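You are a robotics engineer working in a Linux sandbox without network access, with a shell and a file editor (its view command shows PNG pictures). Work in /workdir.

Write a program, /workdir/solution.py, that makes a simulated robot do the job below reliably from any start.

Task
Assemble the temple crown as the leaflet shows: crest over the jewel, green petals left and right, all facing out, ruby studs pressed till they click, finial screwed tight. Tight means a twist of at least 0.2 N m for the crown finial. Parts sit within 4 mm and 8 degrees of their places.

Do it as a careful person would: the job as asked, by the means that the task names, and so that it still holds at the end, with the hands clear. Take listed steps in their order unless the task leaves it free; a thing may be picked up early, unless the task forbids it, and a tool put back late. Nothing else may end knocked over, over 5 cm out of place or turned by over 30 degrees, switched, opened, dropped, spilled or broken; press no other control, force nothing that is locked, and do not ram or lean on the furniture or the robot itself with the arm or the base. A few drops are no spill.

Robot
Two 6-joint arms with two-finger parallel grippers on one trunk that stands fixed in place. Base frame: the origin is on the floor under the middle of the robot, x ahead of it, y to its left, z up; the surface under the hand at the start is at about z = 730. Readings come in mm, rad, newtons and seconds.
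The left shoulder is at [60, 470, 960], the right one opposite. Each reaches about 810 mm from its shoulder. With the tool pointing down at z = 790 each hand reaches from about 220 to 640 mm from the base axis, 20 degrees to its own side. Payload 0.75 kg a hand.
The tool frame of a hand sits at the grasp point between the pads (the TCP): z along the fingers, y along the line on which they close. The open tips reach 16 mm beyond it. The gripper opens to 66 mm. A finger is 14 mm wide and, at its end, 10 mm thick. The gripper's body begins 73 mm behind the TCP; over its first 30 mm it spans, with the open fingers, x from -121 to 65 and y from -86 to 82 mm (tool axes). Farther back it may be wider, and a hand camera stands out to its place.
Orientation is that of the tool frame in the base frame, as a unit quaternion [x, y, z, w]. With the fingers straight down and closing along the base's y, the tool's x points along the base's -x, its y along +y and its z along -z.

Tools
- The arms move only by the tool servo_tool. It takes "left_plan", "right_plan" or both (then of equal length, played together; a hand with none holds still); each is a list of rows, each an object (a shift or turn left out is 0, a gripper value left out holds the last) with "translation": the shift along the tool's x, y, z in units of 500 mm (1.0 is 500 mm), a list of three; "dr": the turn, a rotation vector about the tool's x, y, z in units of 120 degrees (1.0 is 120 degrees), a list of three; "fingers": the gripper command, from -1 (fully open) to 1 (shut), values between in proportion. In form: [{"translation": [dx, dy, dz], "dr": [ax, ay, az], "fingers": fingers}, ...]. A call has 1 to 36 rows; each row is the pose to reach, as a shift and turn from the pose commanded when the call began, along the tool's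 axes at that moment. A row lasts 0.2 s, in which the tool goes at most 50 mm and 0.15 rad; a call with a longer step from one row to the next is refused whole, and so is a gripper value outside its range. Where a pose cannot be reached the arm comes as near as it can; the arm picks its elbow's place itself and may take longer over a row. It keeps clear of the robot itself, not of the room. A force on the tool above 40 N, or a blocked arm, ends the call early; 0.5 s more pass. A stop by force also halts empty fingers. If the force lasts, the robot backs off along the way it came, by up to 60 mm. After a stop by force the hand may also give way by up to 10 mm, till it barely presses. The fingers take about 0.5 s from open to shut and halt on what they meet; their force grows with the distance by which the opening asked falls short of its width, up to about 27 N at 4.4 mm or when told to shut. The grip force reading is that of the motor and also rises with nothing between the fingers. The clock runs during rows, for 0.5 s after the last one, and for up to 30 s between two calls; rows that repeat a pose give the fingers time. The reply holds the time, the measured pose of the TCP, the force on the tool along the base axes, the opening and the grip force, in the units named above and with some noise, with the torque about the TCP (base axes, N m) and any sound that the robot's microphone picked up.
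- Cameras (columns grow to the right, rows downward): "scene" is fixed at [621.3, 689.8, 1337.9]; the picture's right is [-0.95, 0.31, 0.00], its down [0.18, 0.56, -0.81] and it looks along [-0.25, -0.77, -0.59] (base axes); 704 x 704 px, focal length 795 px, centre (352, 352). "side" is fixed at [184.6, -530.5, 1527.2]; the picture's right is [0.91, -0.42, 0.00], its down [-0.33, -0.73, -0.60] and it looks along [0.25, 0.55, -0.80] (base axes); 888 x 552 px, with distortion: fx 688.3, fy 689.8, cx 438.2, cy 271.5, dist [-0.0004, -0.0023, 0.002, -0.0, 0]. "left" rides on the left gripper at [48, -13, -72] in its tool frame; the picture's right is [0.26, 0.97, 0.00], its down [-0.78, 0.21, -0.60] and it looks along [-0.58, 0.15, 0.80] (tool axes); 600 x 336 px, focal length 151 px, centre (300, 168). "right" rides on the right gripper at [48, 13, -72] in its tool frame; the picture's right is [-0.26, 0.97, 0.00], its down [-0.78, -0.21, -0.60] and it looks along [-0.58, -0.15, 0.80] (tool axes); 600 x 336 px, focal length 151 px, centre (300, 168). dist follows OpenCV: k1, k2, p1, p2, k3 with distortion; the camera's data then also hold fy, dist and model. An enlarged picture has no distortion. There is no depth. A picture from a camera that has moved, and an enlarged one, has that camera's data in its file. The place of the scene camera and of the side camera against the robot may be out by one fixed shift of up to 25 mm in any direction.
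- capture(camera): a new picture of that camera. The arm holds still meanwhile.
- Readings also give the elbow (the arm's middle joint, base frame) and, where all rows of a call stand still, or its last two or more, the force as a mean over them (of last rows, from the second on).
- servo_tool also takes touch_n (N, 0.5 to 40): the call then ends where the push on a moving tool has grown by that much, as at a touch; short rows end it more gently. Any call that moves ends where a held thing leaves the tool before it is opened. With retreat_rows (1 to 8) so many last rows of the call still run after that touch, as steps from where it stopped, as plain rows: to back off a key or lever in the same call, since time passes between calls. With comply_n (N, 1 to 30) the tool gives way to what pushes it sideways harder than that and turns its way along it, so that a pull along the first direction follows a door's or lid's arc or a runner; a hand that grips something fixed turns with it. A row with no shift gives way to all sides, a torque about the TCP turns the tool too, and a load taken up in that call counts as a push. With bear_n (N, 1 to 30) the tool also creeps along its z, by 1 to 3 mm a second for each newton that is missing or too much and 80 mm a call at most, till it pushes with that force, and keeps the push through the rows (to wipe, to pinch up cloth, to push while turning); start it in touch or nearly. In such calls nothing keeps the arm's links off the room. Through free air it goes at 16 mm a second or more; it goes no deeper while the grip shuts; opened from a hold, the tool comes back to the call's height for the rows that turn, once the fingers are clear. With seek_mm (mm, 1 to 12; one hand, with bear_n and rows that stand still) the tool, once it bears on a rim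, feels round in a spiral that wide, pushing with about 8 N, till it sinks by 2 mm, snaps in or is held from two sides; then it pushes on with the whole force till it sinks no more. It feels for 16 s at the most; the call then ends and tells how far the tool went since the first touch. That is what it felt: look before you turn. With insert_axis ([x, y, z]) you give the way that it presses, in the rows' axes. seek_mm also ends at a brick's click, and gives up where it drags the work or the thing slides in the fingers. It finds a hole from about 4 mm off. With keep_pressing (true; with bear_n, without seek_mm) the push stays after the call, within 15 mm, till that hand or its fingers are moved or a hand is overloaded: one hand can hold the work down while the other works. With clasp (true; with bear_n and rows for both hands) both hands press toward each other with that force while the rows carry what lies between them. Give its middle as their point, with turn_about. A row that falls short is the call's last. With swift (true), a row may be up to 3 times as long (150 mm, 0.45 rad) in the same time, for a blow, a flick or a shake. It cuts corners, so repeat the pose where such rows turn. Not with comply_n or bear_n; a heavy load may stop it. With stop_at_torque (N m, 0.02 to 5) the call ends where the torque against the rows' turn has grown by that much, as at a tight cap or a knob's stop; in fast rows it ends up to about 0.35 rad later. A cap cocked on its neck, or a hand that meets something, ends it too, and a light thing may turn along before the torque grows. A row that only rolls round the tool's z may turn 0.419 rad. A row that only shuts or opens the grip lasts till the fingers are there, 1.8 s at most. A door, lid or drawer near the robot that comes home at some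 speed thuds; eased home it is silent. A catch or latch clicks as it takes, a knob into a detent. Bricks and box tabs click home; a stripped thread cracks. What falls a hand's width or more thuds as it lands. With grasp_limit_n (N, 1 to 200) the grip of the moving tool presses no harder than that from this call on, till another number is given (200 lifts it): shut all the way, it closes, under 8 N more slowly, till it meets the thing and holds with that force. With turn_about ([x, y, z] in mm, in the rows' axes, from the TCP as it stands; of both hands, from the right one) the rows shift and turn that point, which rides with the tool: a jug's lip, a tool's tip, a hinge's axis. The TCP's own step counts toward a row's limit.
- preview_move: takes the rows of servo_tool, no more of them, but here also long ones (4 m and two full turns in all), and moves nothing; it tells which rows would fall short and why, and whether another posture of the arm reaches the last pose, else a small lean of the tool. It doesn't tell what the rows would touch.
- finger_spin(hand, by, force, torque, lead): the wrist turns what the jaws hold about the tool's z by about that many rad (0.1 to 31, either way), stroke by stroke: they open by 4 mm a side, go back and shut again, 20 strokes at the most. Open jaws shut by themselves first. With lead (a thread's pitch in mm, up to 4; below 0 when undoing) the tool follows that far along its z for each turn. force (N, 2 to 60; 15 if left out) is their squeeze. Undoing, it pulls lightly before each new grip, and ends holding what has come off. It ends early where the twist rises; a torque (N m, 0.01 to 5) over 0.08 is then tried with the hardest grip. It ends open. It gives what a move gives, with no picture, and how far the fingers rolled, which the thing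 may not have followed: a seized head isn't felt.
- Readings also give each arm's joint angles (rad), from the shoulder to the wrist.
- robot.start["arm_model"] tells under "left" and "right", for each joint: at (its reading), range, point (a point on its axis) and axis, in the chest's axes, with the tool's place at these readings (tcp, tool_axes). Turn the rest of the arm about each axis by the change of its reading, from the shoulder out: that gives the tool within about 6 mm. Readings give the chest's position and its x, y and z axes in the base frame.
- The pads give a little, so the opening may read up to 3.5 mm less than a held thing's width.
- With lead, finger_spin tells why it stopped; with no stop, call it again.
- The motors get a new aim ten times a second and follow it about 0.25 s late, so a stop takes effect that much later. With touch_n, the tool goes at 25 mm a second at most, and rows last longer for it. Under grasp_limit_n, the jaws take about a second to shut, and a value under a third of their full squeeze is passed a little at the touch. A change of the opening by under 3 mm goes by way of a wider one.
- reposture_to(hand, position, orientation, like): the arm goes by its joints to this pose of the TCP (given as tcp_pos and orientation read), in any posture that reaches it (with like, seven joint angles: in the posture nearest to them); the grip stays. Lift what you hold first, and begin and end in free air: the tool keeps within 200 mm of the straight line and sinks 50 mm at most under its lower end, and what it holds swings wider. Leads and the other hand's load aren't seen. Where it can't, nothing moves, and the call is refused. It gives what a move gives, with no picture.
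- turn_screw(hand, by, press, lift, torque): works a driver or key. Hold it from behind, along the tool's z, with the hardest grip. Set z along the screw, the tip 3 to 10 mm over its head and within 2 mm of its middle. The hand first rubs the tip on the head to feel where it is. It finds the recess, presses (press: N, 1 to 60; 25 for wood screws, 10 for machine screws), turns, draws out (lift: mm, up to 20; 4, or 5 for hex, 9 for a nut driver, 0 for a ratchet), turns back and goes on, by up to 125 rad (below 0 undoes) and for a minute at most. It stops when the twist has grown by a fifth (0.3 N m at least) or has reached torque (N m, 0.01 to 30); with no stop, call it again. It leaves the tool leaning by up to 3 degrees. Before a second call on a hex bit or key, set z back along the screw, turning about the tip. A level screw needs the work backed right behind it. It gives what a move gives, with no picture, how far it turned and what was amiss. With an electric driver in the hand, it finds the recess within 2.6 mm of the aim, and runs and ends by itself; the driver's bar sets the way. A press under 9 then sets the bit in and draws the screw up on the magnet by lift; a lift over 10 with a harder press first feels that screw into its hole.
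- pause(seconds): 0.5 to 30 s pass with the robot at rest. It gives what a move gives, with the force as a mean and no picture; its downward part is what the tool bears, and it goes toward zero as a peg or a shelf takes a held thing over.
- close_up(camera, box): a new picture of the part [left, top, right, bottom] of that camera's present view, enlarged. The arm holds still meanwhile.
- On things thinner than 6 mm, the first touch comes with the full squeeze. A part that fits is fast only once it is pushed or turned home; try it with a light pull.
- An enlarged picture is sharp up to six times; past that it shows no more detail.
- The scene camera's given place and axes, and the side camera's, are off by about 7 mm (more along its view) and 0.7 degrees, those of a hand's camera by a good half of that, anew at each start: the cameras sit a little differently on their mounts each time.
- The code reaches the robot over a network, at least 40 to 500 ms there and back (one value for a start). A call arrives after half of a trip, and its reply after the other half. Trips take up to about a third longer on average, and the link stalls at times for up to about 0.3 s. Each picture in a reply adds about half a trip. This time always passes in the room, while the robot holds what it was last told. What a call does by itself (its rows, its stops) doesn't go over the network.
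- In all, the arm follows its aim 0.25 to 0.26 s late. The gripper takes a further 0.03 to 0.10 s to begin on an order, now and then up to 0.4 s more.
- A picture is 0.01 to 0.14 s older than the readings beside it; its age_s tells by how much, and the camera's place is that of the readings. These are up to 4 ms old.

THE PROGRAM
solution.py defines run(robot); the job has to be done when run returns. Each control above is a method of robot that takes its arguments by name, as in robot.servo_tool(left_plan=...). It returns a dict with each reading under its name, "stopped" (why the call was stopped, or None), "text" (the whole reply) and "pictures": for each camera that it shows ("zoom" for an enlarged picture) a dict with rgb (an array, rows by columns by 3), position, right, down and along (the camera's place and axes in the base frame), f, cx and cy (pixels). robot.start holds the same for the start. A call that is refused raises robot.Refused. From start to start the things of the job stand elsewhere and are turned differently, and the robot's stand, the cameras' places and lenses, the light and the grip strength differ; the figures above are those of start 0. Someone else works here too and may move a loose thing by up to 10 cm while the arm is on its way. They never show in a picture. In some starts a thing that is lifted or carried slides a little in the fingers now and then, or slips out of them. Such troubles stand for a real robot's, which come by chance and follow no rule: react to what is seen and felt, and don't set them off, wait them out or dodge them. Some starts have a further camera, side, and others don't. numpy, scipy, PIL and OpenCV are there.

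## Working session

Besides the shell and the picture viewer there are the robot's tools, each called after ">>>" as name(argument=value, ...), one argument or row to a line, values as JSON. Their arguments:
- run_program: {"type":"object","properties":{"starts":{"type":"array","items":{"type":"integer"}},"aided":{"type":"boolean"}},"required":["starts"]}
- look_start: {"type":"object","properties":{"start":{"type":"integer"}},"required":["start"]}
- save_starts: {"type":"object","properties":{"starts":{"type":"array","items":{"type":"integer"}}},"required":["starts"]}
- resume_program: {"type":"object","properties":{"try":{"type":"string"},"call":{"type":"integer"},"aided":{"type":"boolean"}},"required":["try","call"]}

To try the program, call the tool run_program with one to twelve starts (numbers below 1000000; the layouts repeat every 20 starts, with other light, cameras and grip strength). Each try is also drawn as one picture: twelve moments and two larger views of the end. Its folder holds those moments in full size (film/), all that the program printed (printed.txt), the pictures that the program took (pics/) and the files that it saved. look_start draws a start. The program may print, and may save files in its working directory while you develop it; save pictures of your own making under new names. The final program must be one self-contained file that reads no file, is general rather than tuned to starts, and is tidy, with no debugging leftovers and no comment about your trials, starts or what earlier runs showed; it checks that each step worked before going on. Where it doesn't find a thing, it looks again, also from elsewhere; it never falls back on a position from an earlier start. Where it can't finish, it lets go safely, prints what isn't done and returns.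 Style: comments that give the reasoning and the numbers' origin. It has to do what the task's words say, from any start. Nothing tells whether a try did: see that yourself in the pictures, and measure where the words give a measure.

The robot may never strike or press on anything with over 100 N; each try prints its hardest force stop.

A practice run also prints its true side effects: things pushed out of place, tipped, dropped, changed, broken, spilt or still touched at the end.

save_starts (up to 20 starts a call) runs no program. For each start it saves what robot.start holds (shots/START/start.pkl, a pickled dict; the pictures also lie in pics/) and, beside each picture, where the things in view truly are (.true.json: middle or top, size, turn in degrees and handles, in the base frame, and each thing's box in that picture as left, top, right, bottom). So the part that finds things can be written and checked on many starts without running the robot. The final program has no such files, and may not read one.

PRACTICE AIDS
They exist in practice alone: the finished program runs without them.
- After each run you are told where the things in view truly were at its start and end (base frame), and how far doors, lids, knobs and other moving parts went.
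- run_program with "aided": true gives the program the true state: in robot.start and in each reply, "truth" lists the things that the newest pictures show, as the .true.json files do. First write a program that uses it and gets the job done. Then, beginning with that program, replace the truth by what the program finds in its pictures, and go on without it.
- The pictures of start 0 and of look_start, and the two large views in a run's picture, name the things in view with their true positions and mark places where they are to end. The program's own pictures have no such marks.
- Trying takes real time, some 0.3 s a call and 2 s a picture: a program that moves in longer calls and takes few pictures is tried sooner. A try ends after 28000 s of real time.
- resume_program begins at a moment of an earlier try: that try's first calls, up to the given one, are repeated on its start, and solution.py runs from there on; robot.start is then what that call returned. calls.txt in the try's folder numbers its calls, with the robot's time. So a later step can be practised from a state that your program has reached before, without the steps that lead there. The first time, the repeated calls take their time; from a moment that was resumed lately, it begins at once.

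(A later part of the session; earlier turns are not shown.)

```bash
cd /workdir; for s in 22 23 24 26 27 29 31 32 33 36 37 38; do echo "== $s"; grep -E "tightened|height " runs/021_start$s/log.txt | cut -c1-200 | awk '/tightened/{print substr($0,1,190)} /height/{printf "%s ", $0 ~ /height/ ? "h" : ""; for(i=1;i<=NF;i++) if($i=="height") printf "%s ", $(i+1)}' | head -8; echo; done
```

```text
== 22

== 23
h 5.5 h 4.9 h 4.1 h 3.4 h 2.5 h 1.8 h 0.9 [1094 1847]    tightened [0.27, 0.29, 0.3, 0.31, 0.3, 0.29, 0.32, 0.35, 0.32, 0.32, 0.29, 0.31, 0.29] q6 1.319 tip [-0.2 -0.3  3.6] w 24.2 F [-1.0, 1.4, 7.5] M [-0.16, -0.12, 0.29]
h -0.4 
== 24
h 5.1 h 5.0 h 3.9 h 3.2 h 2.4 h 1.0 h 0.8 [1194 1955]    tightened [0.26, 0.27, 0.3, 0.31, 0.34, 0.4, 0.35, 0.38, 0.35, 0.36, 0.31, 0.3] q6 0.801 tip [0.1 0.3 5.5] w 24.5 F [1.9, 0.6, 8.0] M [-0.03, 0.02, 0.3]
h 0.1 
== 26
h 5.5 h 4.9 h 3.9 h 3.1 h 2.3 h 0.7 h 0.6 [1121 1801]    tightened [0.18, 0.17, 0.22, 0.15, 0.21, 0.24, 0.27, 0.26, 0.21, 0.27, 0.25, 0.26, 0.25, 0.21, 0.26] q6 1.134 tip [0.5 1.3 2.2] w 24.4 F [-4.9, 6.3, 3.6] M [-0.13, -0.06, 0.26
h 0.2 [1161 1858]    tightened [0.18, 0.22, 0.25, 0.26, 0.32, 0.29, 0.3, 0.28, 0.26, 0.17, 0.2] q6 -1.616 tip [2.  2.4 3.2] w 24.7 F [-0.2, 0.2, 5.6] M [0.03, 0.08, 0.2]
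h 0.1 [1186 1896]    tightened [0.28, 0.33, 0.29, 0.24, 0.21, 0.17, 0.17, 0.15, 0.17, 0.2] q6 -1.470 tip [0.4 1.4 1.4] w 24.1 F [4.5, -6.1, 10.1] M [0.06, 0.12, 0.2]
h 0.1 [1221 1944]    tightened [0.28, 0.21, 0.18, 0.19, 0.2, 0.22, 0.22, 0.28, 0.28, 0.2, 0.21, 0.24, 0.28, 0.25] q6 -1.102 tip [0.  1.2 0.7] w 24.5 F [3.4, -5.7, 9.1] M [-0.06, 0.11, 0.25]
h 0.3 [1255 1991]    tightened [0.23, 0.29, 0.19, 0.24, 0.26, 0.21, 0.23, 0.24, 0.27, 0.3] q6 -1.662 tip [0.5 0.7 2.5] w 24.4 F [-3.5, 4.7, 2.8] M [-0.13, -0.09, 0.3]
h 0.2 [1283 2033]    tightened [0.24, 0.23, 0.29, 0.21, 0.25, 0.24, 0.22, 0.21, 0.25, 0.27] q6 -1.664 tip [0.2 0.7 3.7] w 24.8 F [1.8, -3.2, 7.2] M [0.01, -0.02, 0.27]
h 0.1 [1306 2069]    tightened [0.17, 0.17, 0.16, 0.21, 0.28, 0.25, 0.24, 0.22, 0.22, 0.23, 0.2] q6 -1.831 tip [0.2 0.7 3.4] w 24.5 F [3.7, -6.3, 10.1] M [0.0, 0.0, 0.2]
h 0.3 [1348 2123]    tightened [0.12, 0.11, 0.16, 0.16, 0.19, 0.19, 0.21, 0.19, 0.23, 0.26, 0.26, 0.24, 0.23, 0.26, 0.22, 0.23] q6 -1.637 tip [0.4 1.  0.7] w 24.5 F [-0.6, 0.0, 9.0] M [-0.09, 0.12

== 27
h 5.4 h 4.6 h 3.8 h 3.0 h 2.1 h 1.5 h -0.0 [1048 1724]    tightened [0.36, 0.36, 0.4, 0.4, 0.39, 0.37, 0.33, 0.29, 0.3, 0.28] q6 1.159 tip [-0.3  0.3  3.2] w 24.8 F [-0.1, 0.5, 7.6] M [-0.01, 0.1, 0.28]
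h -0.6 
== 29
h 5.8 h 4.9 h 4.3 h 3.4 h 2.6 h 1.9 h 1.1 [1044 1776]    tightened [0.26, 0.28, 0.31, 0.29, 0.32, 0.3, 0.29, 0.24, 0.22, 0.22] q6 0.251 tip [-2.4  0.2  4.3] w 24.6 F [0.9, -2.8, 10.4] M [0.09, -0.03, 0.22]
h 0.6 [1070 1815]    tightened [0.35, 0.36, 0.31, 0.32, 0.26, 0.27, 0.21, 0.22, 0.26, 0.25] q6 -1.961 tip [0.1 0.1 4.9] w 24.1 F [1.4, -2.7, 8.0] M [0.04, 0.07, 0.25]
h 0.7 [1107 1859]    tightened [0.24, 0.26, 0.33, 0.33, 0.3, 0.23, 0.26, 0.18, 0.17, 0.25] q6 -1.957 tip [0.6 0.5 0.8] w 24.8 F [1.5, -0.1, 7.5] M [0.09, 0.2, 0.25]
h 0.3 [1134 1893]    tightened [0.28, 0.24, 0.31, 0.36, 0.35, 0.33, 0.26, 0.21, 0.2, 0.18] q6 -1.949 tip [0.6 1.  4. ] w 24.7 F [1.6, -1.5, 7.8] M [0.13, 0.11, 0.18]
h 0.4 [1169 1936]    tightened [0.34, 0.31, 0.23, 0.21, 0.24, 0.25, 0.27, 0.3, 0.34, 0.32, 0.28, 0.32, 0.27, 0.3, 0.28] q6 -1.527 tip [1.9 1.4 2.1] w 24.8 F [2.0, -3.4, 7.6] M [0.11, 0.12, 0.28]
h 0.3 
== 31
h 5.8 h 4.8 h 4.2 h 3.3 h 2.3 h 1.6 h 0.8 [1049 1883]    tightened [0.12, 0.19, 0.19, 0.2, 0.15, 0.19, 0.22, 0.21, 0.21, 0.21, 0.19, 0.21, 0.21, 0.25, 0.2] q6 2.527 tip [ 0.5 -0.8  0.3] w 24.7 F [0.7, -2.0, 6.6] M [-0.15, 0.02, 0.2]
h 0.4 [1083 1938]    tightened [0.22, 0.21, 0.17, 0.14, 0.15, 0.19, 0.19, 0.23, 0.25, 0.21, 0.21, 0.21, 0.25, 0.24, 0.19] q6 -1.476 tip [0.2 0.6 0.3] w 24.5 F [4.5, -5.1, 10.3] M [0.05, 0.01, 0.19
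h 0.4 [1114 1980]    tightened [0.21, 0.16, 0.17, 0.17, 0.14, 0.19, 0.22, 0.25, 0.24, 0.21, 0.13, 0.22, 0.2] q6 -1.392 tip [0.2 0.7 1.1] w 24.8 F [2.7, -4.9, 9.1] M [0.01, 0.04, 0.2]
h 0.5 [1148 2028]    tightened [0.24, 0.26, 0.16, 0.18, 0.16, 0.13, 0.22, 0.27, 0.24, 0.27, 0.25, 0.21, 0.2, 0.21, 0.19] q6 -1.315 tip [-0.2  0.4  1. ] w 24.8 F [5.4, -7.3, 9.6] M [0.01, 0.07, 0.1
h 0.6 [1187 2082]    tightened [0.14, 0.11, 0.17, 0.23, 0.27, 0.28, 0.28, 0.16, 0.24, 0.23, 0.26, 0.28] q6 -1.250 tip [-0.9  0.1  0.1] w 24.8 F [2.3, -3.2, 7.9] M [-0.01, 0.06, 0.28]
h 0.6 [1234 2144]    tightened [0.2, 0.25, 0.21, 0.29, 0.22, 0.27, 0.3, 0.28, 0.27, 0.34, 0.3, 0.32, 0.33, 0.32, 0.31, 0.31, 0.36, 0.32, 0.32] q6 -0.090 tip [-5.  -2.8 -0.5] w 24.6 F [2.1, -5.4, 1
h 0.7 
== 32
h 5.1 h 4.1 h 3.7 h 2.7 h 2.1 h 1.4 h 0.3 [1080 1968]    tightened [0.27, 0.31, 0.27, 0.29, 0.22, 0.17, 0.16, 0.18, 0.23, 0.26] q6 0.982 tip [-0.3 -0.   3.3] w 24.8 F [2.1, 1.8, 6.5] M [0.02, 0.02, 0.26]
h -0.2 [1115 2026]    tightened [0.26, 0.22, 0.18, 0.26, 0.2, 0.22, 0.22, 0.27, 0.3, 0.26, 0.29, 0.22, 0.25, 0.2] q6 -1.422 tip [-1.8  1.6  0.4] w 24.6 F [1.9, 2.3, 6.5] M [-0.01, -0.04, 0.2]
h -0.7 [1145 2074]    tightened [0.22, 0.19, 0.22, 0.23, 0.25, 0.27, 0.27, 0.27, 0.23, 0.24, 0.24, 0.23] q6 -1.743 tip [-2.7  1.3  2.2] w 24.4 F [-0.3, -1.2, 5.9] M [-0.04, -0.04, 0.23]
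h -0.6 [1174 2121]    tightened [0.17, 0.21, 0.17, 0.24, 0.24, 0.24, 0.28, 0.21, 0.23, 0.23, 0.23, 0.21] q6 -1.736 tip [-1.5  0.7  0.3] w 24.4 F [4.5, 5.0, 11.0] M [-0.1, 0.02, 0.21]
h -0.9 [1203 2168]    tightened [0.3, 0.33, 0.25, 0.26, 0.24, 0.22, 0.23, 0.2, 0.26, 0.29] q6 -1.824 tip [-2.   0.6  2.6] w 24.5 F [1.7, 0.2, 7.4] M [-0.03, 0.03, 0.29]
h -0.6 [1235 2218]    tightened [0.19, 0.26, 0.3, 0.26, 0.28, 0.28, 0.21, 0.2, 0.16, 0.25] q6 -1.824 tip [-2.4  1.3  0.5] w 24.5 F [2.5, 0.9, 9.4] M [-0.11, -0.1, 0.25]
h -0.6 [1271 2272]    tightened [0.28, 0.22, 0.31, 0.25, 0.28, 0.3, 0.24, 0.26, 0.24, 0.23] q6 -1.819 tip [-1.4  0.9  0.5] w 24.8 F [1.2, 1.0, 6.1] M [-0.13, -0.01, 0.23]
h 0.2 [1322 2338]    tightened [0.25, 0.23, 0.24, 0.27, 0.29, 0.3, 0.29, 0.33, 0.27, 0.19, 0.21] q6 -1.788 tip [-3.7  1.7  2.4] w 24.7 F [-1.1, -0.7, 6.9] M [0.02, -0.06, 0.21]

== 33
h 5.3 h 4.6 h 3.7 h 2.4 h 2.1 h 1.3 h 0.5 [1092 1710]    tightened [0.23, 0.22, 0.24, 0.22, 0.2, 0.23, 0.28, 0.3, 0.32, 0.33, 0.29, 0.25, 0.23, 0.2] q6 0.671 tip [-1.3  1.8  3.1] w 24.6 F [-0.9, -0.4, 6.6] M [0.04, 0.07, 0.2]
h 0.1 [1122 1749]    tightened [0.29, 0.29, 0.3, 0.31, 0.26, 0.19, 0.16, 0.23, 0.28, 0.24] q6 -1.533 tip [0.7 0.4 1.4] w 24.6 F [-1.6, 2.1, 6.5] M [-0.09, -0.07, 0.24]
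h 0.1 [1155 1789]    tightened [0.24, 0.25, 0.27, 0.23, 0.27, 0.23, 0.28, 0.31, 0.28, 0.27, 0.24, 0.22] q6 -1.653 tip [1.6 0.9 3.6] w 24.7 F [1.5, -1.9, 8.4] M [0.05, 0.02, 0.22]
h 0.1 [1184 1824]    tightened [0.21, 0.19, 0.2, 0.26, 0.25, 0.26, 0.31, 0.25, 0.28, 0.24, 0.24, 0.26] q6 -1.613 tip [0.9 0.7 1. ] w 24.9 F [2.9, -4.9, 8.8] M [0.06, 0.05, 0.26]
h 0.1 [1216 1863]    tightened [0.27, 0.24, 0.25, 0.25, 0.24, 0.24, 0.26, 0.27, 0.34, 0.3, 0.32, 0.28, 0.29, 0.22, 0.22] q6 -1.536 tip [1.6 1.7 3.1] w 24.9 F [3.1, -3.2, 7.8] M [-0.01, 0.09, 0.22]
h 0.1 [1244 1898]    tightened [0.19, 0.18, 0.26, 0.29, 0.27, 0.29, 0.25, 0.26, 0.22, 0.26, 0.26] q6 -1.897 tip [0.5 1.4 2.9] w 24.7 F [0.7, -1.5, 7.8] M [-0.02, 0.13, 0.26]
h 0.1 [1274 1934]    tightened [0.22, 0.18, 0.21, 0.24, 0.21, 0.26, 0.22, 0.26, 0.25, 0.27, 0.27, 0.22, 0.19] q6 -1.815 tip [1.  1.6 3.7] w 24.4 F [3.6, -4.0, 11.3] M [0.1, 0.09, 0.19]
h 0.1 [1318 1984]    tightened [0.28, 0.23, 0.2, 0.22, 0.25, 0.25, 0.2, 0.23, 0.26, 0.31, 0.3, 0.3, 0.28, 0.28, 0.26, 0.23, 0.26] q6 -1.414 tip [1.1 0.9 1.8] w 24.7 F [1.4, -2.6, 8.0] M [0.0, 0.06

== 36
h 5.3 h 4.5 h 3.8 h 2.9 h 1.6 h 1.3 h 0.4 [1130 2117]    tightened [0.21, 0.19, 0.18, 0.19, 0.08, 0.09, 0.17, 0.2, 0.24, 0.19] q6 0.641 tip [0.2 1.5 0.4] w 24.5 F [1.4, -1.7, 9.9] M [0.03, 0.08, 0.19]
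h 0.0 [1175 2184]    tightened [0.19, 0.2, 0.2, 0.16, 0.2, 0.2, 0.23, 0.28, 0.31, 0.26, 0.26, 0.18, 0.28, 0.27] q6 -0.557 tip [-1.6 -1.1  0. ] w 24.8 F [-2.4, 0.2, 8.2] M [0.12, -0.09, 0.27]
h 0.0 h 0.0 [1269 2349]    tightened [0.23, 0.2, 0.2, 0.23, 0.22, 0.25, 0.25, 0.22, 0.24, 0.25, 0.26, 0.28, 0.27, 0.31, 0.3, 0.27, 0.28, 0.26, 0.26] q6 -0.450 tip [ 0.2  0.3 -0.6] w 25.1 F [0.8, -2.1, 9
h 0.3 
== 37
h 5.5 h 4.6 h 3.9 h 3.2 h 2.1 h 1.4 h 0.1 [1150 1842]    tightened [0.27, 0.36, 0.3, 0.28, 0.23, 0.22, 0.16, 0.23, 0.26, 0.24] q6 0.250 tip [ 0.  -0.1  4.4] w 24.6 F [0.9, -0.8, 7.1] M [0.05, 0.01, 0.24]
h 0.2 [1179 1882]    tightened [0.26, 0.2, 0.17, 0.18, 0.16, 0.19, 0.24, 0.25, 0.26, 0.24, 0.23, 0.28, 0.2, 0.19] q6 -1.794 tip [-0.7  0.5  0.8] w 24.4 F [-3.0, -2.8, 5.3] M [0.03, -0.06, 0.19]
h 0.2 [1204 1916]    tightened [0.31, 0.26, 0.25, 0.24, 0.21, 0.2, 0.17, 0.23, 0.28, 0.25] q6 -1.960 tip [-1.4  0.5  2.2] w 24.4 F [-3.3, -4.6, 6.1] M [0.05, -0.09, 0.25]
h 0.0 [1237 1955]    tightened [0.32, 0.29, 0.34, 0.25, 0.23, 0.19, 0.21, 0.22, 0.23, 0.29] q6 -1.960 tip [-1.1  0.9  5. ] w 24.5 F [0.3, 0.7, 6.0] M [-0.06, -0.03, 0.29]
h 0.5 [1260 1987]    tightened [0.28, 0.33, 0.27, 0.26, 0.24, 0.23, 0.16, 0.16, 0.22, 0.26] q6 -1.950 tip [-2.1  0.4  4.1] w 24.3 F [-1.3, -2.6, 4.3] M [-0.01, 0.03, 0.26]
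h 0.2 [1288 2023]    tightened [0.26, 0.3, 0.33, 0.33, 0.33, 0.24, 0.19, 0.22, 0.2, 0.26] q6 -1.954 tip [-0.6  0.9  4.1] w 24.5 F [2.2, 3.1, 6.2] M [-0.05, 0.07, 0.26]
h 0.3 [1321 2064]    tightened [0.26, 0.22, 0.2, 0.11, 0.19, 0.19, 0.29, 0.32, 0.32, 0.29, 0.26, 0.27, 0.26, 0.28, 0.21] q6 -1.555 tip [-1.1  0.1  2.7] w 24.2 F [-0.2, -0.9, 5.6] M [0.0, 0.02, 0.2
h 0.2 [1364 2117]    tightened [0.33, 0.28, 0.24, 0.21, 0.19, 0.19, 0.23, 0.25, 0.31, 0.32, 0.29, 0.3, 0.26, 0.28, 0.27, 0.22] q6 -1.517 tip [-1.1  1.7  2.5] w 24.5 F [1.1, 0.8, 9.4] M [-0.06, 0.0

== 38
```

```bash
cd /workdir; cat dev/lib.py; cat summ.py; grep -n "DONE" runs/021_start23/log.txt | cut -c1-170
```

```text
import time, pickle, os, sys, types
np.set_printoptions(precision=1, suppress=True, linewidth=200)
LOG=open('log.txt','w')
class Proxy:
    def __init__(s,robot,n=0): s._r=robot; s.n=n; s.start=robot.start; s.Refused=robot.Refused; s.last=robot.start; s.clock=0
    def __getattr__(s,k):
        f=getattr(s._r,k)
        def g(**a):
            r=f(**a); s.n+=1; s.last=r
            if 'clock' in r: s.clock=r['clock']
            if r.get('truth'):
                with open('truth.pkl','ab') as h: pickle.dump((s.n,s.clock,[(t['name'],t['centre'],t['yaw'],t['tilt']) for t in r['truth']]),h)
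            if s.clock>CAP or time.time()-T0>REAL_CAP: raise KeyError('cap')
            extra=[l for l in r['text'].split('\n') if l and not l.startswith(('clock','left_','right_','chest')) and 'joints allow' not in l and 'stops so far' not in l] if k not in('close_up','capture') else []
            if r.get('stopped') or extra: P('   !!',k,r.get('stopped'),extra)
            return r
        return g
ROBOT=None; CAP=2600; T0=time.time(); REAL_CAP=100*60
def P(*a): print(f'[{ROBOT.n} {ROBOT.clock:.0f}]' if ROBOT else '',*a,file=LOG,flush=True)
class _P(pickle.Pickler):
    def persistent_id(s,o):
        if isinstance(o,Proxy): return ('robot',)
        if isinstance(o,Kind):
            for k,v in globals().items():
                if v is o and k.isupper(): return ('global',k)
        if isinstance(o,(type,types.FunctionType)) and globals().get(o.__name__) is o: return ('global',o.__name__)
class _U(pickle.Unpickler):
    def persistent_load(s,i): return ROBOT if i[0]=='robot' else globals()[i[1]]
def dump(o,f):
    with open(f,'wb') as h: _P(h).dump(o)
def load(f):
    with open(f,'rb') as h: return _U(h).load()
def checkpoint(o,name=''):
    dump(o,f'ck_{ROBOT.n}.pkl'); P('checkpoint',ROBOT.n,name)
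def guarded(f):
    def run(robot):
        import traceback
        try: f(robot)
        except Exception: P('CRASH',traceback.format_exc())
    return run
def begin(robot):
    global ROBOT
    ROBOT=Proxy(robot); return ROBOT
def resumed(run,n):
    ROBOT.n=n; return load(f'/workdir/runs/{run}/ck_{n}.pkl')
def save(v,name): cv2.imwrite(name+'.png',v.rgb[...,::-1]); dump(v,name+'.pkl')
def truth(name,near=None):
    r=[t for t in ROBOT.last.get('truth',[]) if name in t['name']]
    return [(t['name'],t['centre'],t['yaw'],t['tilt']) for t in r]
def quick_calibrate(A,O,n_views=4):
    sg=-1 if A.side=='right' else 1
    rng=np.random.default_rng(0)
    O.swing([np.array([sg*0.3,-0.3,1.8,0,1.5,0])])
    for n in range(n_views):
        while True:
            tg=np.array([60,-130,20.]) if (sg<0 and n%2) else np.array([30,0,30.])
            d=tg-A.root[:3,3];az=np.arctan2(d[1],d[0])
            R=rz(az+rng.uniform(-50,50)*DEG)@ry(-rng.uniform(0,40)*DEG)@rz(rng.uniform(-130,130)*DEG*min(n,1))@np.diag([-1.,1,-1])
            cam=pose(R=R)@A.lens
            T=pose(tg-cam[:3,2]*rng.uniform(250,330)-cam[:3,3],R)
            q=A.joints_for(T)
            if slack(q)>0.1 and A.tool_at(np.linspace(A.q,q,20))[:,2,3].min()>min(215,A.tool[2,3]-3):break
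        A.swing([q])
        v=A.picture()
        k=np.arange(-12,12.1,2)*DEG if n<1 else np.arange(-6,6.1,2)*DEG if n<3 else np.zeros(1)
        cams=np.array([turned(v.T,np.array(w),A.tool[:3,3]) for w in itertools.product(k,k,k)])
        v2,f=search_tray(v,cams,True)
        z=A.picture(tg,2.5); z=z.at(v2.T@inv(v.T)@z.T)
        f=fit_outline([v2,z],lambda e:tray_outline(e,True),np.eye(4),[4,3,2,2],belief(30,10))
        A.learn(z.at(inv(f.T)@z.T),f.information)
def relook(A,at=None,zoom=1.5,bare=True):
    v=A.picture(at,zoom); v2,f=fit_tray(v,[5,3,2,2],bare,belief(5,2)); g=gap(A.tool,v2.T@inv(A.lens)); A.learn(v2,f.information); P('relook',f.hits,round(f.share,2),g[:3],g[3:]/DEG); return v2
def state(A,t,T=None):
    P(t,'tcp',A.tool[:3,3],'miss',A.miss(T) if T is not None else '','w',A.width,'grip',A.read('finger_force'),'F',A.read('wrist_force'),'M',A.read('moment'))
def setup(robot):
    fixed,fit=find_tray(View(robot.start['pictures']['scene']))
    tray=fixed.told@inv(fixed.T)
    tray=pose([tray[0,3],tray[1,3],745])
    arms={s:Arm(robot,s,tray) for s in ('left','right')}
    quick_calibrate(arms['left'],arms['right'],5); quick_calibrate(arms['right'],arms['left'],5)
    return fixed,arms['left'],arms['right']
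def fixed_zoom(fixed,at,zoom=6,cam='scene'):
    half=fixed.size/zoom/2; m=np.clip(fixed.project(at),half,fixed.size-half)
    return View(ROBOT.close_up(camera=cam,box=np.r_[m-half,m+half].tolist())['pictures']['zoom'],fixed.T)
def leaf_grasp(side,lean,h):
    R=leaning(side*np.pi/2,lean*DEG)
    return pose(h*Z-R[:,2]*13,R)
import sys,re
for r in sys.argv[1:]:
    print('---',r); cur=None
    for l in open(f'/workdir/runs/{r}/log.txt'):
        if '==' in l:
            if cur: print(cur)
            cur=re.sub(r'\s+',' ',l.strip().replace('== ','')); 
        elif cur:
            if 'nudge' in l: cur+=' N'
            elif 'sink to' in l and 'to -1' not in l: cur+=' +' if 'True' in l else ' -'
            elif '!!' in l: cur+=' CLICK' if 'click' in l else ' STOP' if 'stopped' in l else ' !'+l[l.index('['   ,5):][:60].strip()
            elif 'press' in l: cur+=' p'
            elif 'fit' in l and float(l.split(' v ')[1].split()[1])<0.45: cur+=' lowfit('+l.split('fit')[1].split()[0]+')'
            elif 'Trouble' in l or 'Error' in l: cur+=' '+l.strip()[:90]
    print(cur)
23:[170 420] DONE crest truth [([289.0, 23.0, 807.0], -90.0, 0)] model [289.4  23.3 807.2] base [-0.6 -0.5] 0.2 cpu 89
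53:[245 518] DONE red petal truth [([378.0, 60.0, 796.0], 136.0, 0)] model [377.9  60.5 796.8] base [-0.7 -0.5] 0.4 cpu 101
72:[291 574] DONE red petal truth [([304.0, 59.0, 796.0], -134.0, 0)] model [304.5  59.5 797. ] base [-0.2 -0.7] 1.0 cpu 111
91:[328 624] DONE red petal truth [([377.0, -15.0, 796.0], 45.0, 0)] model [376.7 -15.8 796.3] base [-1.4 -2.3] -1.0 cpu 118
108:[363 667] DONE red petal truth [([303.0, -14.0, 796.0], -46.0, 0)] model [303.2 -13.8 796.3] base [-1.1 -1.8] -1.3 cpu 124
125:[397 712] DONE green petal truth [([341.0, 74.0, 796.0], 179.0, 0)] model [341.6  74.  796.8] base [-1.2 -2. ] -0.9 cpu 133
143:[437 766] DONE green petal truth [([339.0, -30.0, 796.0], -1.0, 0)] model [339.4 -30.2 795.9] base [-1.6 -2.3] -1.1 cpu 146
163:[488 840] DONE wide tier truth [([341.0, 21.0, 809.0], -31.0, 0)] model [341.5  20.1 809.1] base [-0.6 -3.6] -1.3 cpu 159
181:[528 892] DONE ruby stud truth [([340.0, 55.0, 822.0], -140.0, 0)] model [340.3  55.1 822.6] base [-1.3 -2.4] -0.8 cpu 173
198:[565 947] DONE ruby stud truth [([311.0, 38.0, 822.0], -101.0, 0)] model [311.7  38.4 822.7] base [-1. -2.] -0.7 cpu 194
216:[613 1014] DONE ruby stud truth [([312.0, 4.0, 822.0], -88.0, 0)] model [311.7   3.9 822.3] base [-1.6 -2.7] -1.2 cpu 213
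238:[665 1093] DONE ruby stud truth [] model [339.8 -12.4 822.4] base [-1.8 -2.6] -1.4 cpu 243
256:[710 1150] DONE ruby stud truth [] model [368.    3.3 822.3] base [-2.  -2.4] -1.4 cpu 257
273:[748 1209] DONE ruby stud truth [([369.0, 36.0, 822.0], 167.0, 0)] model [368.6  34.6 820.9] base [-1.7 -4.4] -0.3 cpu 278
292:[791 1284] DONE round tier truth [([340.0, 20.0, 853.0], 167.0, 0)] model [340.3  20.9 852. ] base [-1.8 -3.1] -1.4 cpu 297
311:[830 1353] DONE beaded ring truth [([340.0, 20.0, 875.0], 160.0, 0)] model [340.2  20.7 874.4] base [-1.8 -3.2] -1.4 cpu 318
330:[867 1411] DONE small tier truth [([340.0, 20.0, 895.0], 2.0, 0)] model [340.4  20.8 894.8] base [-1.7 -2.8] -1.6 cpu 336
483:[1102 1865] DONE finial truth [] model [338.5  21.4 931.4] base [-3.1 -1.9] -2.5 cpu 458
502:[1139 1924] DONE halo truth [([391.0, 20.0, 844.0], 88.0, 0)] model [390.8  19.8 843.6] base [-3.1 -2.1] -2.3 cpu 480
```

```bash
cd /workdir; ls runs/021_start26 | grep -v -E "^(p0|p1|ck_|id|ov)" ; cat runs/021_start26/printed.txt | tail -20; tail -3 runs/021_start26/calls.txt; awk '/DONE small tier/{f=1} f' runs/021_start26/log.txt | grep -v -E "fit |descend|grip " | cut -c1-210 | sed -n 95,175p
```

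```text
calls.txt
film
film.png
log.txt
pics
printed.txt
solution.py
trace.pkl
truth.pkl
Trouble with the finial: the finial doesn't come tight on its seat.
1687 2600.0 s servo_tool
1688 2600.8 s servo_tool
1689 2601.7 s servo_tool
[1112 1794]    roll q6 0.779 tip [0.3 0.7 3. ] w 24.6 F [0.3, -2.3, 6.0] M [0.03, 0.06, 0.24]
[1113 1794]    roll q6 0.814 tip [0.3 0.7 3.1] w 24.3 F [-0.2, -2.0, 7.8] M [0.02, 0.01, 0.27]
[1114 1795]    roll q6 0.858 tip [0.3 0.7 2.9] w 24.3 F [0.9, -2.6, 7.2] M [0.04, 0.05, 0.26]
[1115 1796]    roll q6 0.896 tip [0.2 0.7 2.8] w 24.6 F [-0.9, 1.9, 4.4] M [-0.05, -0.04, 0.21]
[1116 1797]    roll q6 0.936 tip [0.2 0.8 2.7] w 24.6 F [-0.1, 0.0, 5.2] M [0.0, -0.01, 0.27]
[1117 1798]    roll q6 0.975 tip [0.3 0.9 2.6] w 24.6 F [-0.5, 0.2, 5.2] M [-0.09, -0.02, 0.25]
[1118 1799]    roll q6 1.019 tip [0.2 1.  2.6] w 24.6 F [-0.3, 0.4, 5.4] M [-0.11, -0.01, 0.26]
[1119 1799]    roll q6 1.059 tip [0.3 1.  2.5] w 24.6 F [0.4, -0.1, 6.3] M [-0.05, -0.01, 0.25]
[1120 1800]    roll q6 1.100 tip [0.4 1.3 2.4] w 24.4 F [-0.7, -0.4, 4.9] M [-0.04, -0.07, 0.21]
[1121 1801]    roll q6 1.134 tip [0.5 1.3 2.2] w 24.4 F [-4.9, 6.3, 3.6] M [-0.13, -0.06, 0.26]
[1121 1801]    tightened [0.18, 0.17, 0.22, 0.15, 0.21, 0.24, 0.27, 0.26, 0.21, 0.27, 0.25, 0.26, 0.25, 0.21, 0.26] q6 1.134 tip [0.5 1.3 2.2] w 24.4 F [-4.9, 6.3, 3.6] M [-0.13, -0.06, 0.26]
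[1128 1810]    height 0.2 q6 -2.494 tip [ 1.  -1.6  2.8] w 36.4 F [4.5, -6.9, 0.5] M [0.09, 0.03, -0.06]
[1147 1845]    roll q6 -2.301 tip [0.2 1.4 4.9] w 24.6 F [4.3, -5.4, 10.4] M [0.07, 0.14, 0.22]
[1148 1846]    roll q6 -2.101 tip [0.9 2.5 5. ] w 24.6 F [-3.3, 5.2, 2.2] M [-0.05, -0.08, 0.27]
[1149 1847]    roll q6 -2.059 tip [1.1 2.7 4.9] w 24.6 F [-4.6, 4.9, 2.2] M [-0.06, -0.09, 0.26]
[1151 1849]    roll q6 -2.013 tip [1.2 2.7 4.7] w 24.8 F [-1.6, 3.7, 5.0] M [-0.02, 0.03, 0.18]
[1152 1850]    roll q6 -1.980 tip [1.4 2.6 4.4] w 24.8 F [-0.2, -0.5, 5.8] M [0.03, 0.05, 0.22]
[1153 1851]    roll q6 -1.938 tip [1.5 2.6 4.4] w 24.5 F [0.1, 0.7, 7.0] M [-0.01, 0.04, 0.25]
[1154 1852]    roll q6 -1.896 tip [1.6 2.5 4.2] w 24.5 F [0.5, -0.2, 6.7] M [0.02, 0.03, 0.26]
[1155 1853]    roll q6 -1.862 tip [1.7 2.5 4. ] w 24.7 F [-0.4, 0.6, 6.4] M [0.01, 0.06, 0.32]
[1156 1854]    roll q6 -1.822 tip [1.7 2.4 3.9] w 24.7 F [0.5, 1.3, 6.1] M [0.04, 0.06, 0.29]
[1157 1854]    roll q6 -1.781 tip [1.7 2.6 3.7] w 24.7 F [-0.7, 1.0, 5.1] M [-0.01, 0.05, 0.3]
[1158 1855]    roll q6 -1.741 tip [1.7 2.6 3.6] w 24.7 F [-0.4, 1.8, 4.2] M [0.0, 0.06, 0.28]
[1159 1856]    roll q6 -1.699 tip [1.8 2.6 3.6] w 24.7 F [-1.5, 0.9, 4.4] M [-0.04, 0.06, 0.26]
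[1160 1857]    roll q6 -1.660 tip [2.  2.5 3.3] w 24.7 F [-0.6, 1.2, 5.2] M [0.04, 0.08, 0.17]
[1161 1858]    roll q6 -1.616 tip [2.  2.4 3.2] w 24.7 F [-0.2, 0.2, 5.6] M [0.03, 0.08, 0.2]
[1161 1858]    tightened [0.18, 0.22, 0.25, 0.26, 0.32, 0.29, 0.3, 0.28, 0.26, 0.17, 0.2] q6 -1.616 tip [2.  2.4 3.2] w 24.7 F [-0.2, 0.2, 5.6] M [0.03, 0.08, 0.2]
[1168 1863]    height 0.1 q6 -2.490 tip [2.2 0.2 4.9] w 35.8 F [1.0, 0.1, -0.9] M [-0.04, 0.0, -0.08]
[1172 1883]    roll q6 -2.309 tip [0.3 0.8 5.2] w 24.5 F [4.6, -5.2, 9.5] M [0.06, 0.09, 0.22]
[1173 1884]    roll q6 -2.110 tip [0.6 1.9 4.4] w 24.6 F [3.8, -4.8, 8.7] M [0.09, 0.06, 0.2]
[1174 1885]    roll q6 -1.911 tip [0.7 1.8 4. ] w 24.6 F [2.1, -0.4, 4.0] M [-0.03, 0.04, 0.24]
[1175 1886]    roll q6 -1.870 tip [0.1 2.3 3.9] w 24.6 F [-4.4, 4.2, 0.3] M [-0.2, -0.14, 0.24]
[1177 1888]    roll q6 -1.832 tip [0.3 2.  3.7] w 24.5 F [2.3, -2.2, 11.0] M [0.04, 0.12, 0.28]
[1178 1889]    roll q6 -1.796 tip [0.3 2.  3.5] w 24.5 F [-4.5, 5.9, 6.8] M [-0.14, 0.0, 0.33]
[1179 1890]    roll q6 -1.754 tip [0.2 1.8 2.9] w 24.5 F [-2.5, 4.9, 6.6] M [-0.15, -0.02, 0.29]
[1180 1891]    roll q6 -1.714 tip [0.3 1.7 2.7] w 24.5 F [2.5, -3.2, 9.6] M [0.08, 0.08, 0.24]
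[1181 1892]    roll q6 -1.670 tip [0.2 1.5 2.6] w 24.6 F [3.5, -4.2, 12.0] M [0.02, 0.09, 0.21]
[1182 1892]    roll q6 -1.629 tip [0.2 1.6 2.5] w 24.5 F [0.0, 2.5, 5.6] M [-0.07, 0.02, 0.17]
[1183 1893]    roll q6 -1.588 tip [0.3 1.6 2.2] w 24.5 F [-3.0, 4.1, 5.5] M [-0.15, -0.01, 0.17]
[1184 1894]    roll q6 -1.548 tip [0.3 1.5 1.9] w 24.5 F [2.0, -1.9, 7.5] M [0.07, 0.05, 0.15]
[1185 1895]    roll q6 -1.508 tip [0.4 1.4 1.8] w 24.5 F [2.2, -2.0, 8.6] M [0.06, 0.05, 0.17]
[1186 1896]    roll q6 -1.470 tip [0.4 1.4 1.4] w 24.1 F [4.5, -6.1, 10.1] M [0.06, 0.12, 0.2]
[1186 1896]    tightened [0.28, 0.33, 0.29, 0.24, 0.21, 0.17, 0.17, 0.15, 0.17, 0.2] q6 -1.470 tip [0.4 1.4 1.4] w 24.1 F [4.5, -6.1, 10.1] M [0.06, 0.12, 0.2]
[1193 1901]    height 0.1 q6 -2.503 tip [ 1.  -0.8  1.2] w 35.4 F [4.7, -5.5, 0.8] M [0.06, 0.03, -0.06]
[1202 1927]    roll q6 -2.301 tip [-0.1  0.   3.8] w 24.8 F [-0.4, 0.0, 3.1] M [-0.09, -0.17, 0.17]
[1203 1928]    roll q6 -2.099 tip [-0.7  1.2  3.8] w 24.4 F [-0.7, 1.4, 3.5] M [0.04, 0.0, 0.21]
[1204 1929]    roll q6 -1.908 tip [-0.5  1.4  3.7] w 24.3 F [-5.1, 6.5, 0.7] M [-0.09, -0.1, 0.21]
[1205 1930]    roll q6 -1.706 tip [-0.1  1.6  3.5] w 24.6 F [-3.7, 7.0, -0.2] M [-0.14, -0.04, 0.32]
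[1206 1931]    roll q6 -1.660 tip [-0.4  1.3  3.6] w 24.6 F [1.3, -1.4, 4.0] M [0.08, -0.05, 0.33]
[1208 1933]    roll q6 -1.620 tip [-0.4  1.3  3.4] w 24.6 F [-4.8, 6.2, 4.0] M [-0.14, -0.09, 0.28]
[1209 1934]    roll q6 -1.579 tip [-0.2  1.3  3. ] w 24.6 F [2.4, -3.3, 10.7] M [0.1, 0.06, 0.21]
[1210 1935]    roll q6 -1.542 tip [-0.4  1.2  2.8] w 24.6 F [1.9, -3.1, 9.1] M [0.06, -0.02, 0.18]
[1211 1936]    roll q6 -1.499 tip [-0.2  1.4  2.6] w 24.5 F [-3.6, 5.7, 3.7] M [-0.17, -0.02, 0.19]
[1212 1936]    roll q6 -1.458 tip [-0.1  1.1  2.5] w 24.5 F [2.0, -2.9, 9.3] M [0.06, -0.02, 0.2]
[1213 1937]    roll q6 -1.416 tip [-0.2  1.1  2.3] w 24.5 F [0.1, 0.2, 7.8] M [0.05, -0.01, 0.22]
[1214 1938]    roll q6 -1.381 tip [-0.2  1.1  2.1] w 24.7 F [0.7, -3.0, 10.0] M [0.05, -0.03, 0.22]
[1215 1939]    roll q6 -1.338 tip [-0.2  1.1  1.8] w 24.5 F [1.5, -2.1, 7.2] M [-0.02, -0.07, 0.28]
[1216 1940]    roll q6 -1.303 tip [-0.3  1.   1.7] w 24.5 F [1.5, -1.8, 7.0] M [-0.01, 0.02, 0.28]
[1217 1941]    roll q6 -1.261 tip [-0.1  1.1  1.4] w 24.5 F [2.5, -5.0, 9.6] M [-0.01, 0.11, 0.2]
[1218 1941]    roll q6 -1.216 tip [-0.3  1.2  1.3] w 24.5 F [-3.9, 5.4, 1.8] M [-0.17, -0.07, 0.21]
[1219 1942]    roll q6 -1.187 tip [-0.2  1.1  1. ] w 24.5 F [3.9, -4.6, 8.4] M [-0.04, 0.03, 0.24]
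[1220 1943]    roll q6 -1.142 tip [-0.3  1.2  1. ] w 24.5 F [0.0, -0.1, 4.5] M [-0.03, -0.04, 0.28]
[1221 1944]    roll q6 -1.102 tip [0.  1.2 0.7] w 24.5 F [3.4, -5.7, 9.1] M [-0.06, 0.11, 0.25]
[1221 1944]    tightened [0.28, 0.21, 0.18, 0.19, 0.2, 0.22, 0.22, 0.28, 0.28, 0.2, 0.21, 0.24, 0.28, 0.25] q6 -1.102 tip [0.  1.2 0.7] w 24.5 F [3.4, -5.7, 9.1] M [-0.06, 0.11, 0.25]
[1228 1950]    height 0.3 q6 -2.490 tip [ 1.3 -1.9  2.2] w 35.3 F [4.8, -6.7, 0.9] M [0.07, 0.04, -0.03]
[1242 1980]    roll q6 -2.299 tip [ 0.1 -0.4  4.5] w 24.5 F [-0.1, -2.4, 4.1] M [-0.02, 0.0, 0.21]
[1243 1980]    roll q6 -2.105 tip [0.2 0.1 4.2] w 24.6 F [-0.2, -1.2, 4.1] M [0.05, -0.06, 0.26]
[1244 1981]    roll q6 -2.065 tip [0.2 0.2 4.2] w 24.5 F [-0.8, -0.2, 3.5] M [-0.03, -0.08, 0.29]
[1246 1983]    roll q6 -2.020 tip [0.3 0.3 3.9] w 24.1 F [-4.4, 4.1, 5.0] M [-0.02, -0.09, 0.23]
[1247 1984]    roll q6 -1.981 tip [0.2 0.3 3.8] w 24.1 F [-4.2, 3.3, 5.1] M [-0.04, -0.1, 0.29]
[1248 1985]    roll q6 -1.944 tip [0.2 0.6 3.6] w 24.1 F [-4.3, 4.5, 4.3] M [-0.14, -0.1, 0.19]
[1249 1986]    roll q6 -1.898 tip [0.3 0.7 3.3] w 24.1 F [-2.8, 3.4, 3.9] M [-0.1, -0.06, 0.24]
[1250 1986]    roll q6 -1.863 tip [0.4 0.8 3.3] w 24.1 F [-2.3, 3.0, 4.8] M [-0.16, -0.09, 0.26]
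[1251 1987]    roll q6 -1.825 tip [0.4 0.9 3.2] w 24.3 F [-2.4, 3.7, 4.4] M [-0.15, -0.12, 0.21]
[1252 1988]    roll q6 -1.780 tip [0.3 0.7 2.9] w 24.3 F [-3.6, 3.7, 3.1] M [-0.17, -0.17, 0.23]
[1253 1989]    roll q6 -1.743 tip [0.3 0.7 2.8] w 24.5 F [-2.9, 3.9, 4.6] M [-0.08, -0.1, 0.24]
[1254 1990]    roll q6 -1.704 tip [0.5 0.7 2.7] w 24.4 F [-2.6, 2.9, 4.3] M [-0.07, -0.1, 0.27]
[1255 1991]    roll q6 -1.662 tip [0.5 0.7 2.5] w 24.4 F [-3.5, 4.7, 2.8] M [-0.13, -0.09, 0.3]
[1255 1991]    tightened [0.23, 0.29, 0.19, 0.24, 0.26, 0.21, 0.23, 0.24, 0.27, 0.3] q6 -1.662 tip [0.5 0.7 2.5] w 24.4 F [-3.5, 4.7, 2.8] M [-0.13, -0.09, 0.3]
[1262 1996]    height 0.2 q6 -2.489 tip [ 0.6 -1.2  2.4] w 35.9 F [5.5, -7.2, 0.7] M [0.06, 0.02, -0.06]
[1270 2021]    roll q6 -2.306 tip [0.1 0.1 6.4] w 24.7 F [1.1, -0.4, 4.2] M [-0.02, -0.08, 0.2]
```

```bash
cd /workdir; cat src/e_hand.py src/g_parts.py; ls runs/021_start26/pics | tail -5; ls runs/021_start26/pics | wc -l
```

```text
# ---------------------------------------------------------------------------------------------
# The hand's shape in the tool frame, measured in pictures that each hand took of the other
# ---------------------------------------------------------------------------------------------

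TIP = 16.0 * Z  # the middle of the fingertips' ends


def finger(side):
    """The finger on the +y or -y side when shut; the cuts are at z = 16, -35, -52 and -73."""
    tip, middle = TIP + box((-7.5, 8), (0, 5.5 * side), [0]), box((-22, 17), (3 * side, 25 * side), [-35])
    root = box((-29, 26), (3 * side, 28 * side), (-52, -73))
    return Shape([np.vstack([tip, middle]), np.vstack([middle, root])], blur=1.5)


FINGERS = {side: finger(side) for side in (1, -1)}
# The fingers' rail and its plate, the two camera housings, and the wrist.
HAND_BODY = Shape([box((-22, 22), (-86, 86), (-73, -105)), box((-36, 36), (-50, 50), (-95, -105)),
                   box((-121, -30), (-25, 25), (-93, -160)), box((30, 65), (-25, 25), (-70, -105)),
                   box((-40, 40), (-45, 45), (-100, -235))], spacing=5, blur=10)
LINK = Shape([box((-35, 35), (-35, 35), (-30, 330))], spacing=15, blur=10)  # upper arm or forearm


def finger_points(width):
    return np.vstack([shape.points + side * width / 2 * Y for side, shape in FINGERS.items()])
# ---------------------------------------------------------------------------------------------
# The parts, measured in close-ups.  A part's origin is where it bears when assembled.
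# ---------------------------------------------------------------------------------------------

def hole(x, y, z, radius=3.5):
    return circle(np.array([x, y, z]), radius, 14, ANY)


def grip(point, R, overlap):
    """Tool pose with the axes R whose fingertips reach so far beyond a point."""
    return pose(point - R @ (TIP - overlap * Z), R)


class Kind:
    """A sort of part.  grips: (tool pose in the part's frame, width there) for each way to hold it.
    turns: in how many yaws it looks the same, 36 standing for any.  tilts: the angles about its y
    at which it rests on level ground."""

    def __init__(self, name, shape, grips, turns=1, tilts=(0,)):
        self.name, self.shape = name, shape
        self.grips, self.widths = (np.array(column) for column in zip(*grips))
        self.turns = pose(R=rz(np.arange(turns) * 2 * np.pi / turns))
        self.stances = [rz(yaw * DEG) @ ry(tilt * DEG) for tilt in tilts
                        for yaw in range(0, 360 if tilt % 180 else 360 // turns, 15)]

    def held(self, grip, width):
        """The same kind with no other grip than this."""
        return Kind(self.name, self.shape, [(grip, width)], len(self.turns))


def blade(half_width, height):
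    """The pointed outline that the petals and the crest share."""
    return plate(np.array([(0.7, 0), (0.92, 0.15), (1, 0.35), (0.9, 0.55), (0.66, 0.72), (0, 1)]) * [half_width, height])


def leaf(name, pieces, height, edges):
    """A flat part with its face toward -x and a 14 x 15 mm tab.  It is held by its faces at this
    height; one that lies flat is held by its edges, at this (height, width)."""
    grips = [(grip(height * Z, leaning(yaw, lean), 3), 4.0)
             for yaw in (-90 * DEG, 90 * DEG) for lean in np.arange(-45, 46, 7.5) * DEG]
    grips += [(grip(edges[0] * Z, leaning(yaw, lean), 1.2), edges[1])
              for yaw in (0, np.pi) for lean in (-90 * DEG, 90 * DEG)]
    return Kind(name, Shape(pieces + [plate([(5.5, -15), (7, -13.5), (7, 0)])], spacing=1.2), grips, 1, (90, -90))


def across(height, width, overlap, yaws=(0,), rise=0.0):
    """Grips across a round part's axis, from all sides; `rise` keeps a leaning tip's corner up."""
    return [(grip((height + rise * abs(np.sin(lean))) * Z, leaning(yaw * DEG, lean), overlap), width)
            for yaw in yaws for lean in np.arange(-180, 180, 7.5) * DEG]


def off_centre(grips, mm):
    """Adds steep grips with the fingers so far out to the side that they lean to, for tight places."""
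    return grips + [(T @ pose(side * mm * X), width) for T, width in grips for side in (1, -1)
                    if T[2, 2] < -np.cos(16 * DEG) and side * T[2, 0] < 0.01]


def bead(name, profile, overlap, rise=0.0, tilts=(0, 180)):
    """A tier or ring with a 7 mm hole down its middle, held where it is widest."""
    radius, height = max(profile)
    shape = Shape([lathe(profile)], np.vstack([hole(0, 0, 0), hole(0, 0, profile[-1][1])]))
    return Kind(name, shape, across(height, 2 * radius, overlap, rise=rise), 36, tilts)


STUD_CIRCLE, WIDE_SHOULDER = 33.0, 38.0
STUD_HOLES = STUD_CIRCLE * heading(np.arange(30, 360, 60) * DEG) + WIDE_SHOULDER * Z
BASE = Kind("base", Shape([lathe([(62, 0), (62, BASE_TOP)], 60), lathe([(3, BASE_TOP), (3, SPINDLE_TOP)], 16)],
                          SLOT_MOUTHS), across(20, 124, 5))
# The leaves are held above their jewels, which end 24 mm (petals) and 32 mm (crest) over the tab.
RED_PETAL = leaf("red petal", [blade(18, 46)], 33, (16, 36))
GREEN_PETAL = leaf("green petal", [blade(18, 46)], 33, (16, 36))
CREST = leaf("crest", [blade(19, 68)], 41, (23, 38))
HALO = leaf("halo", [plate([(48.5 * np.sin(a), 92.5 - 48.5 * np.cos(a)) for a in np.arange(0, 181, 10) * DEG]),
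                     plate([(9, 0), (9, 50)])], 105, (30, 18))
WIDE_TIER = Kind("wide tier",
                 Shape([lathe([(44.7, 0), (45.1, 20), (44.5, 34), (42.7, WIDE_SHOULDER)], 60),
                        lathe([(20, WIDE_SHOULDER), (20, 56)])],
                       np.vstack([hole(0, 0, 56)] + [hole(*p, 4.0) for p in STUD_HOLES])),
                 [g for g in across(49, 40, 5, range(0, 60, 10)) if g[0][2, 2] < -0.6], 6)
ROUND_TIER = bead("round tier", [(19.3, 0), (25.5, 9), (27.2, 14), (27.25, 17.5), (26.1, 23), (23.2, 28), (18, 32)], 8)
RING = bead("beaded ring", [(19.3, 0), (21, 3.5), (21.6, 6.5), (21, 9.5), (19.3, 13)], 3, 4, [0])  # the same both ways up
SMALL_TIER = bead("small tier", [(17.3, 0), (19.1, 5), (19.8, 10), (19.5, 15), (18, 20), (15.2, 24), (12.1, 27)], 5)
STUD = Kind("ruby stud", Shape([lathe([(6.5, 0), (6.5, 8.5)], 20), lathe([(5.5, 8.5), (5.5, 10.5), (3, 13.3)], 20),
                                lathe([(2.5, -7), (2.5, 0)], 12)], spacing=1.0),
            off_centre(across(7.5, 13, 3.5, rise=5), 3.5), 36, [90])
FINIAL = Kind("finial", Shape([lathe([(13, 0), (13, 12.5)], 30),
                               lathe([(6, 12.5), (10.3, 16.5), (11.5, 21.5), (10.3, 26.5), (5, 31)], 30),
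                               lathe([(7, 31), (7, 32), (4, 34)], 20), lathe([(4, 34), (3.4, 39), (0.3, 45.5)], 16)],
                              spacing=1.5), across(9, 26, 3.5, rise=4), 36, (0, 100))
LEAVES, BEADS = (RED_PETAL, GREEN_PETAL, CREST, HALO), (ROUND_TIER, RING, SMALL_TIER)
# Points on what is red or green on a face: the petals' enamel, and the jewels of crest and base.
ENAMEL = np.array([[-2, -10, 16], [-2, 10, 16], [-2, 0, 31], [-2, -5, 7], [-2, 5, 7]], float)
FACES = {RED_PETAL: ENAMEL, GREEN_PETAL: ENAMEL, CREST: box([-3.5], (-1.5, 0, 1.5), (24.5, 27.5)),
         BASE: box([-65], (-2, 0, 2), (16, 20))}
RUBY = box((-3, -1, 1, 3), (-3, -1, 1, 3), [10.5])  # points inside a stud's stone
HALF_TURN = pose(R=rz(np.pi))


class Place:
    """Where a part can sit: its pose on a carrier (None for the tray), how deep it goes in to get
    there, and how far the tool may lean from the upright there."""

    def __init__(self, on, seat, depth=0.0, lean=53 * DEG):
        self.on, self.seat, self.depth, self.lean = on, seat, depth, lean
        self.origin = self  # stays with the copies that differ only in yaw, or by a measurement

    def turned(self, turn):
        other = copy.copy(self)
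        other.seat = self.seat @ turn
        return other

    @property
    def T(self):
        return self.seat if self.on is None else self.on.T @ self.seat


class Thing:
    """A part and where it is, or was before it got lost; one in a hand has that arm for a carrier."""

    def __init__(self, kind, place):
        self.kind, self.shape, self.place, self.lost = kind, kind.shape, place, place is None
        self.hold = None   # the grip by which it was taken last
        self.haunts = []   # the places that it may have dropped into, if it has left the fingers
        self.fast = False  # whether it has snapped in, or is screwed tight

    @property
    def T(self):
        return self.place.T

    @property
    def middle(self):
        return apply(self.T, self.shape.middle)

    def move(self, T):
        """Notes that it is at the pose T, on the same carrier."""
        self.place = copy.copy(self.place)
        self.place.seat = T if self.place.on is None else inv(self.place.on.T) @ T

    def rides_on(self, other):
        on = self.place and self.place.on
        return on is other or isinstance(on, Thing) and on.rides_on(other)


def in_rack(x, y, z, depth):
    return Place(None, pose([x, y, z]), depth)


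PETAL_RACKS = [in_rack(x, y, 20, 15) for y in (-150, -220, -290) for x in (-50, 20)]
CREST_RACK, HALO_STAND = in_rack(100, -160, 20, 15), in_rack(175, -275, 20, 35)
STUD_RACKS = [in_rack(x, y, 12, 7) for x in (180, 130) for y in (-50, 0, 50)]
994_zoom.png
995_zoom.json
995_zoom.png
996_zoom.json
996_zoom.png
604
```

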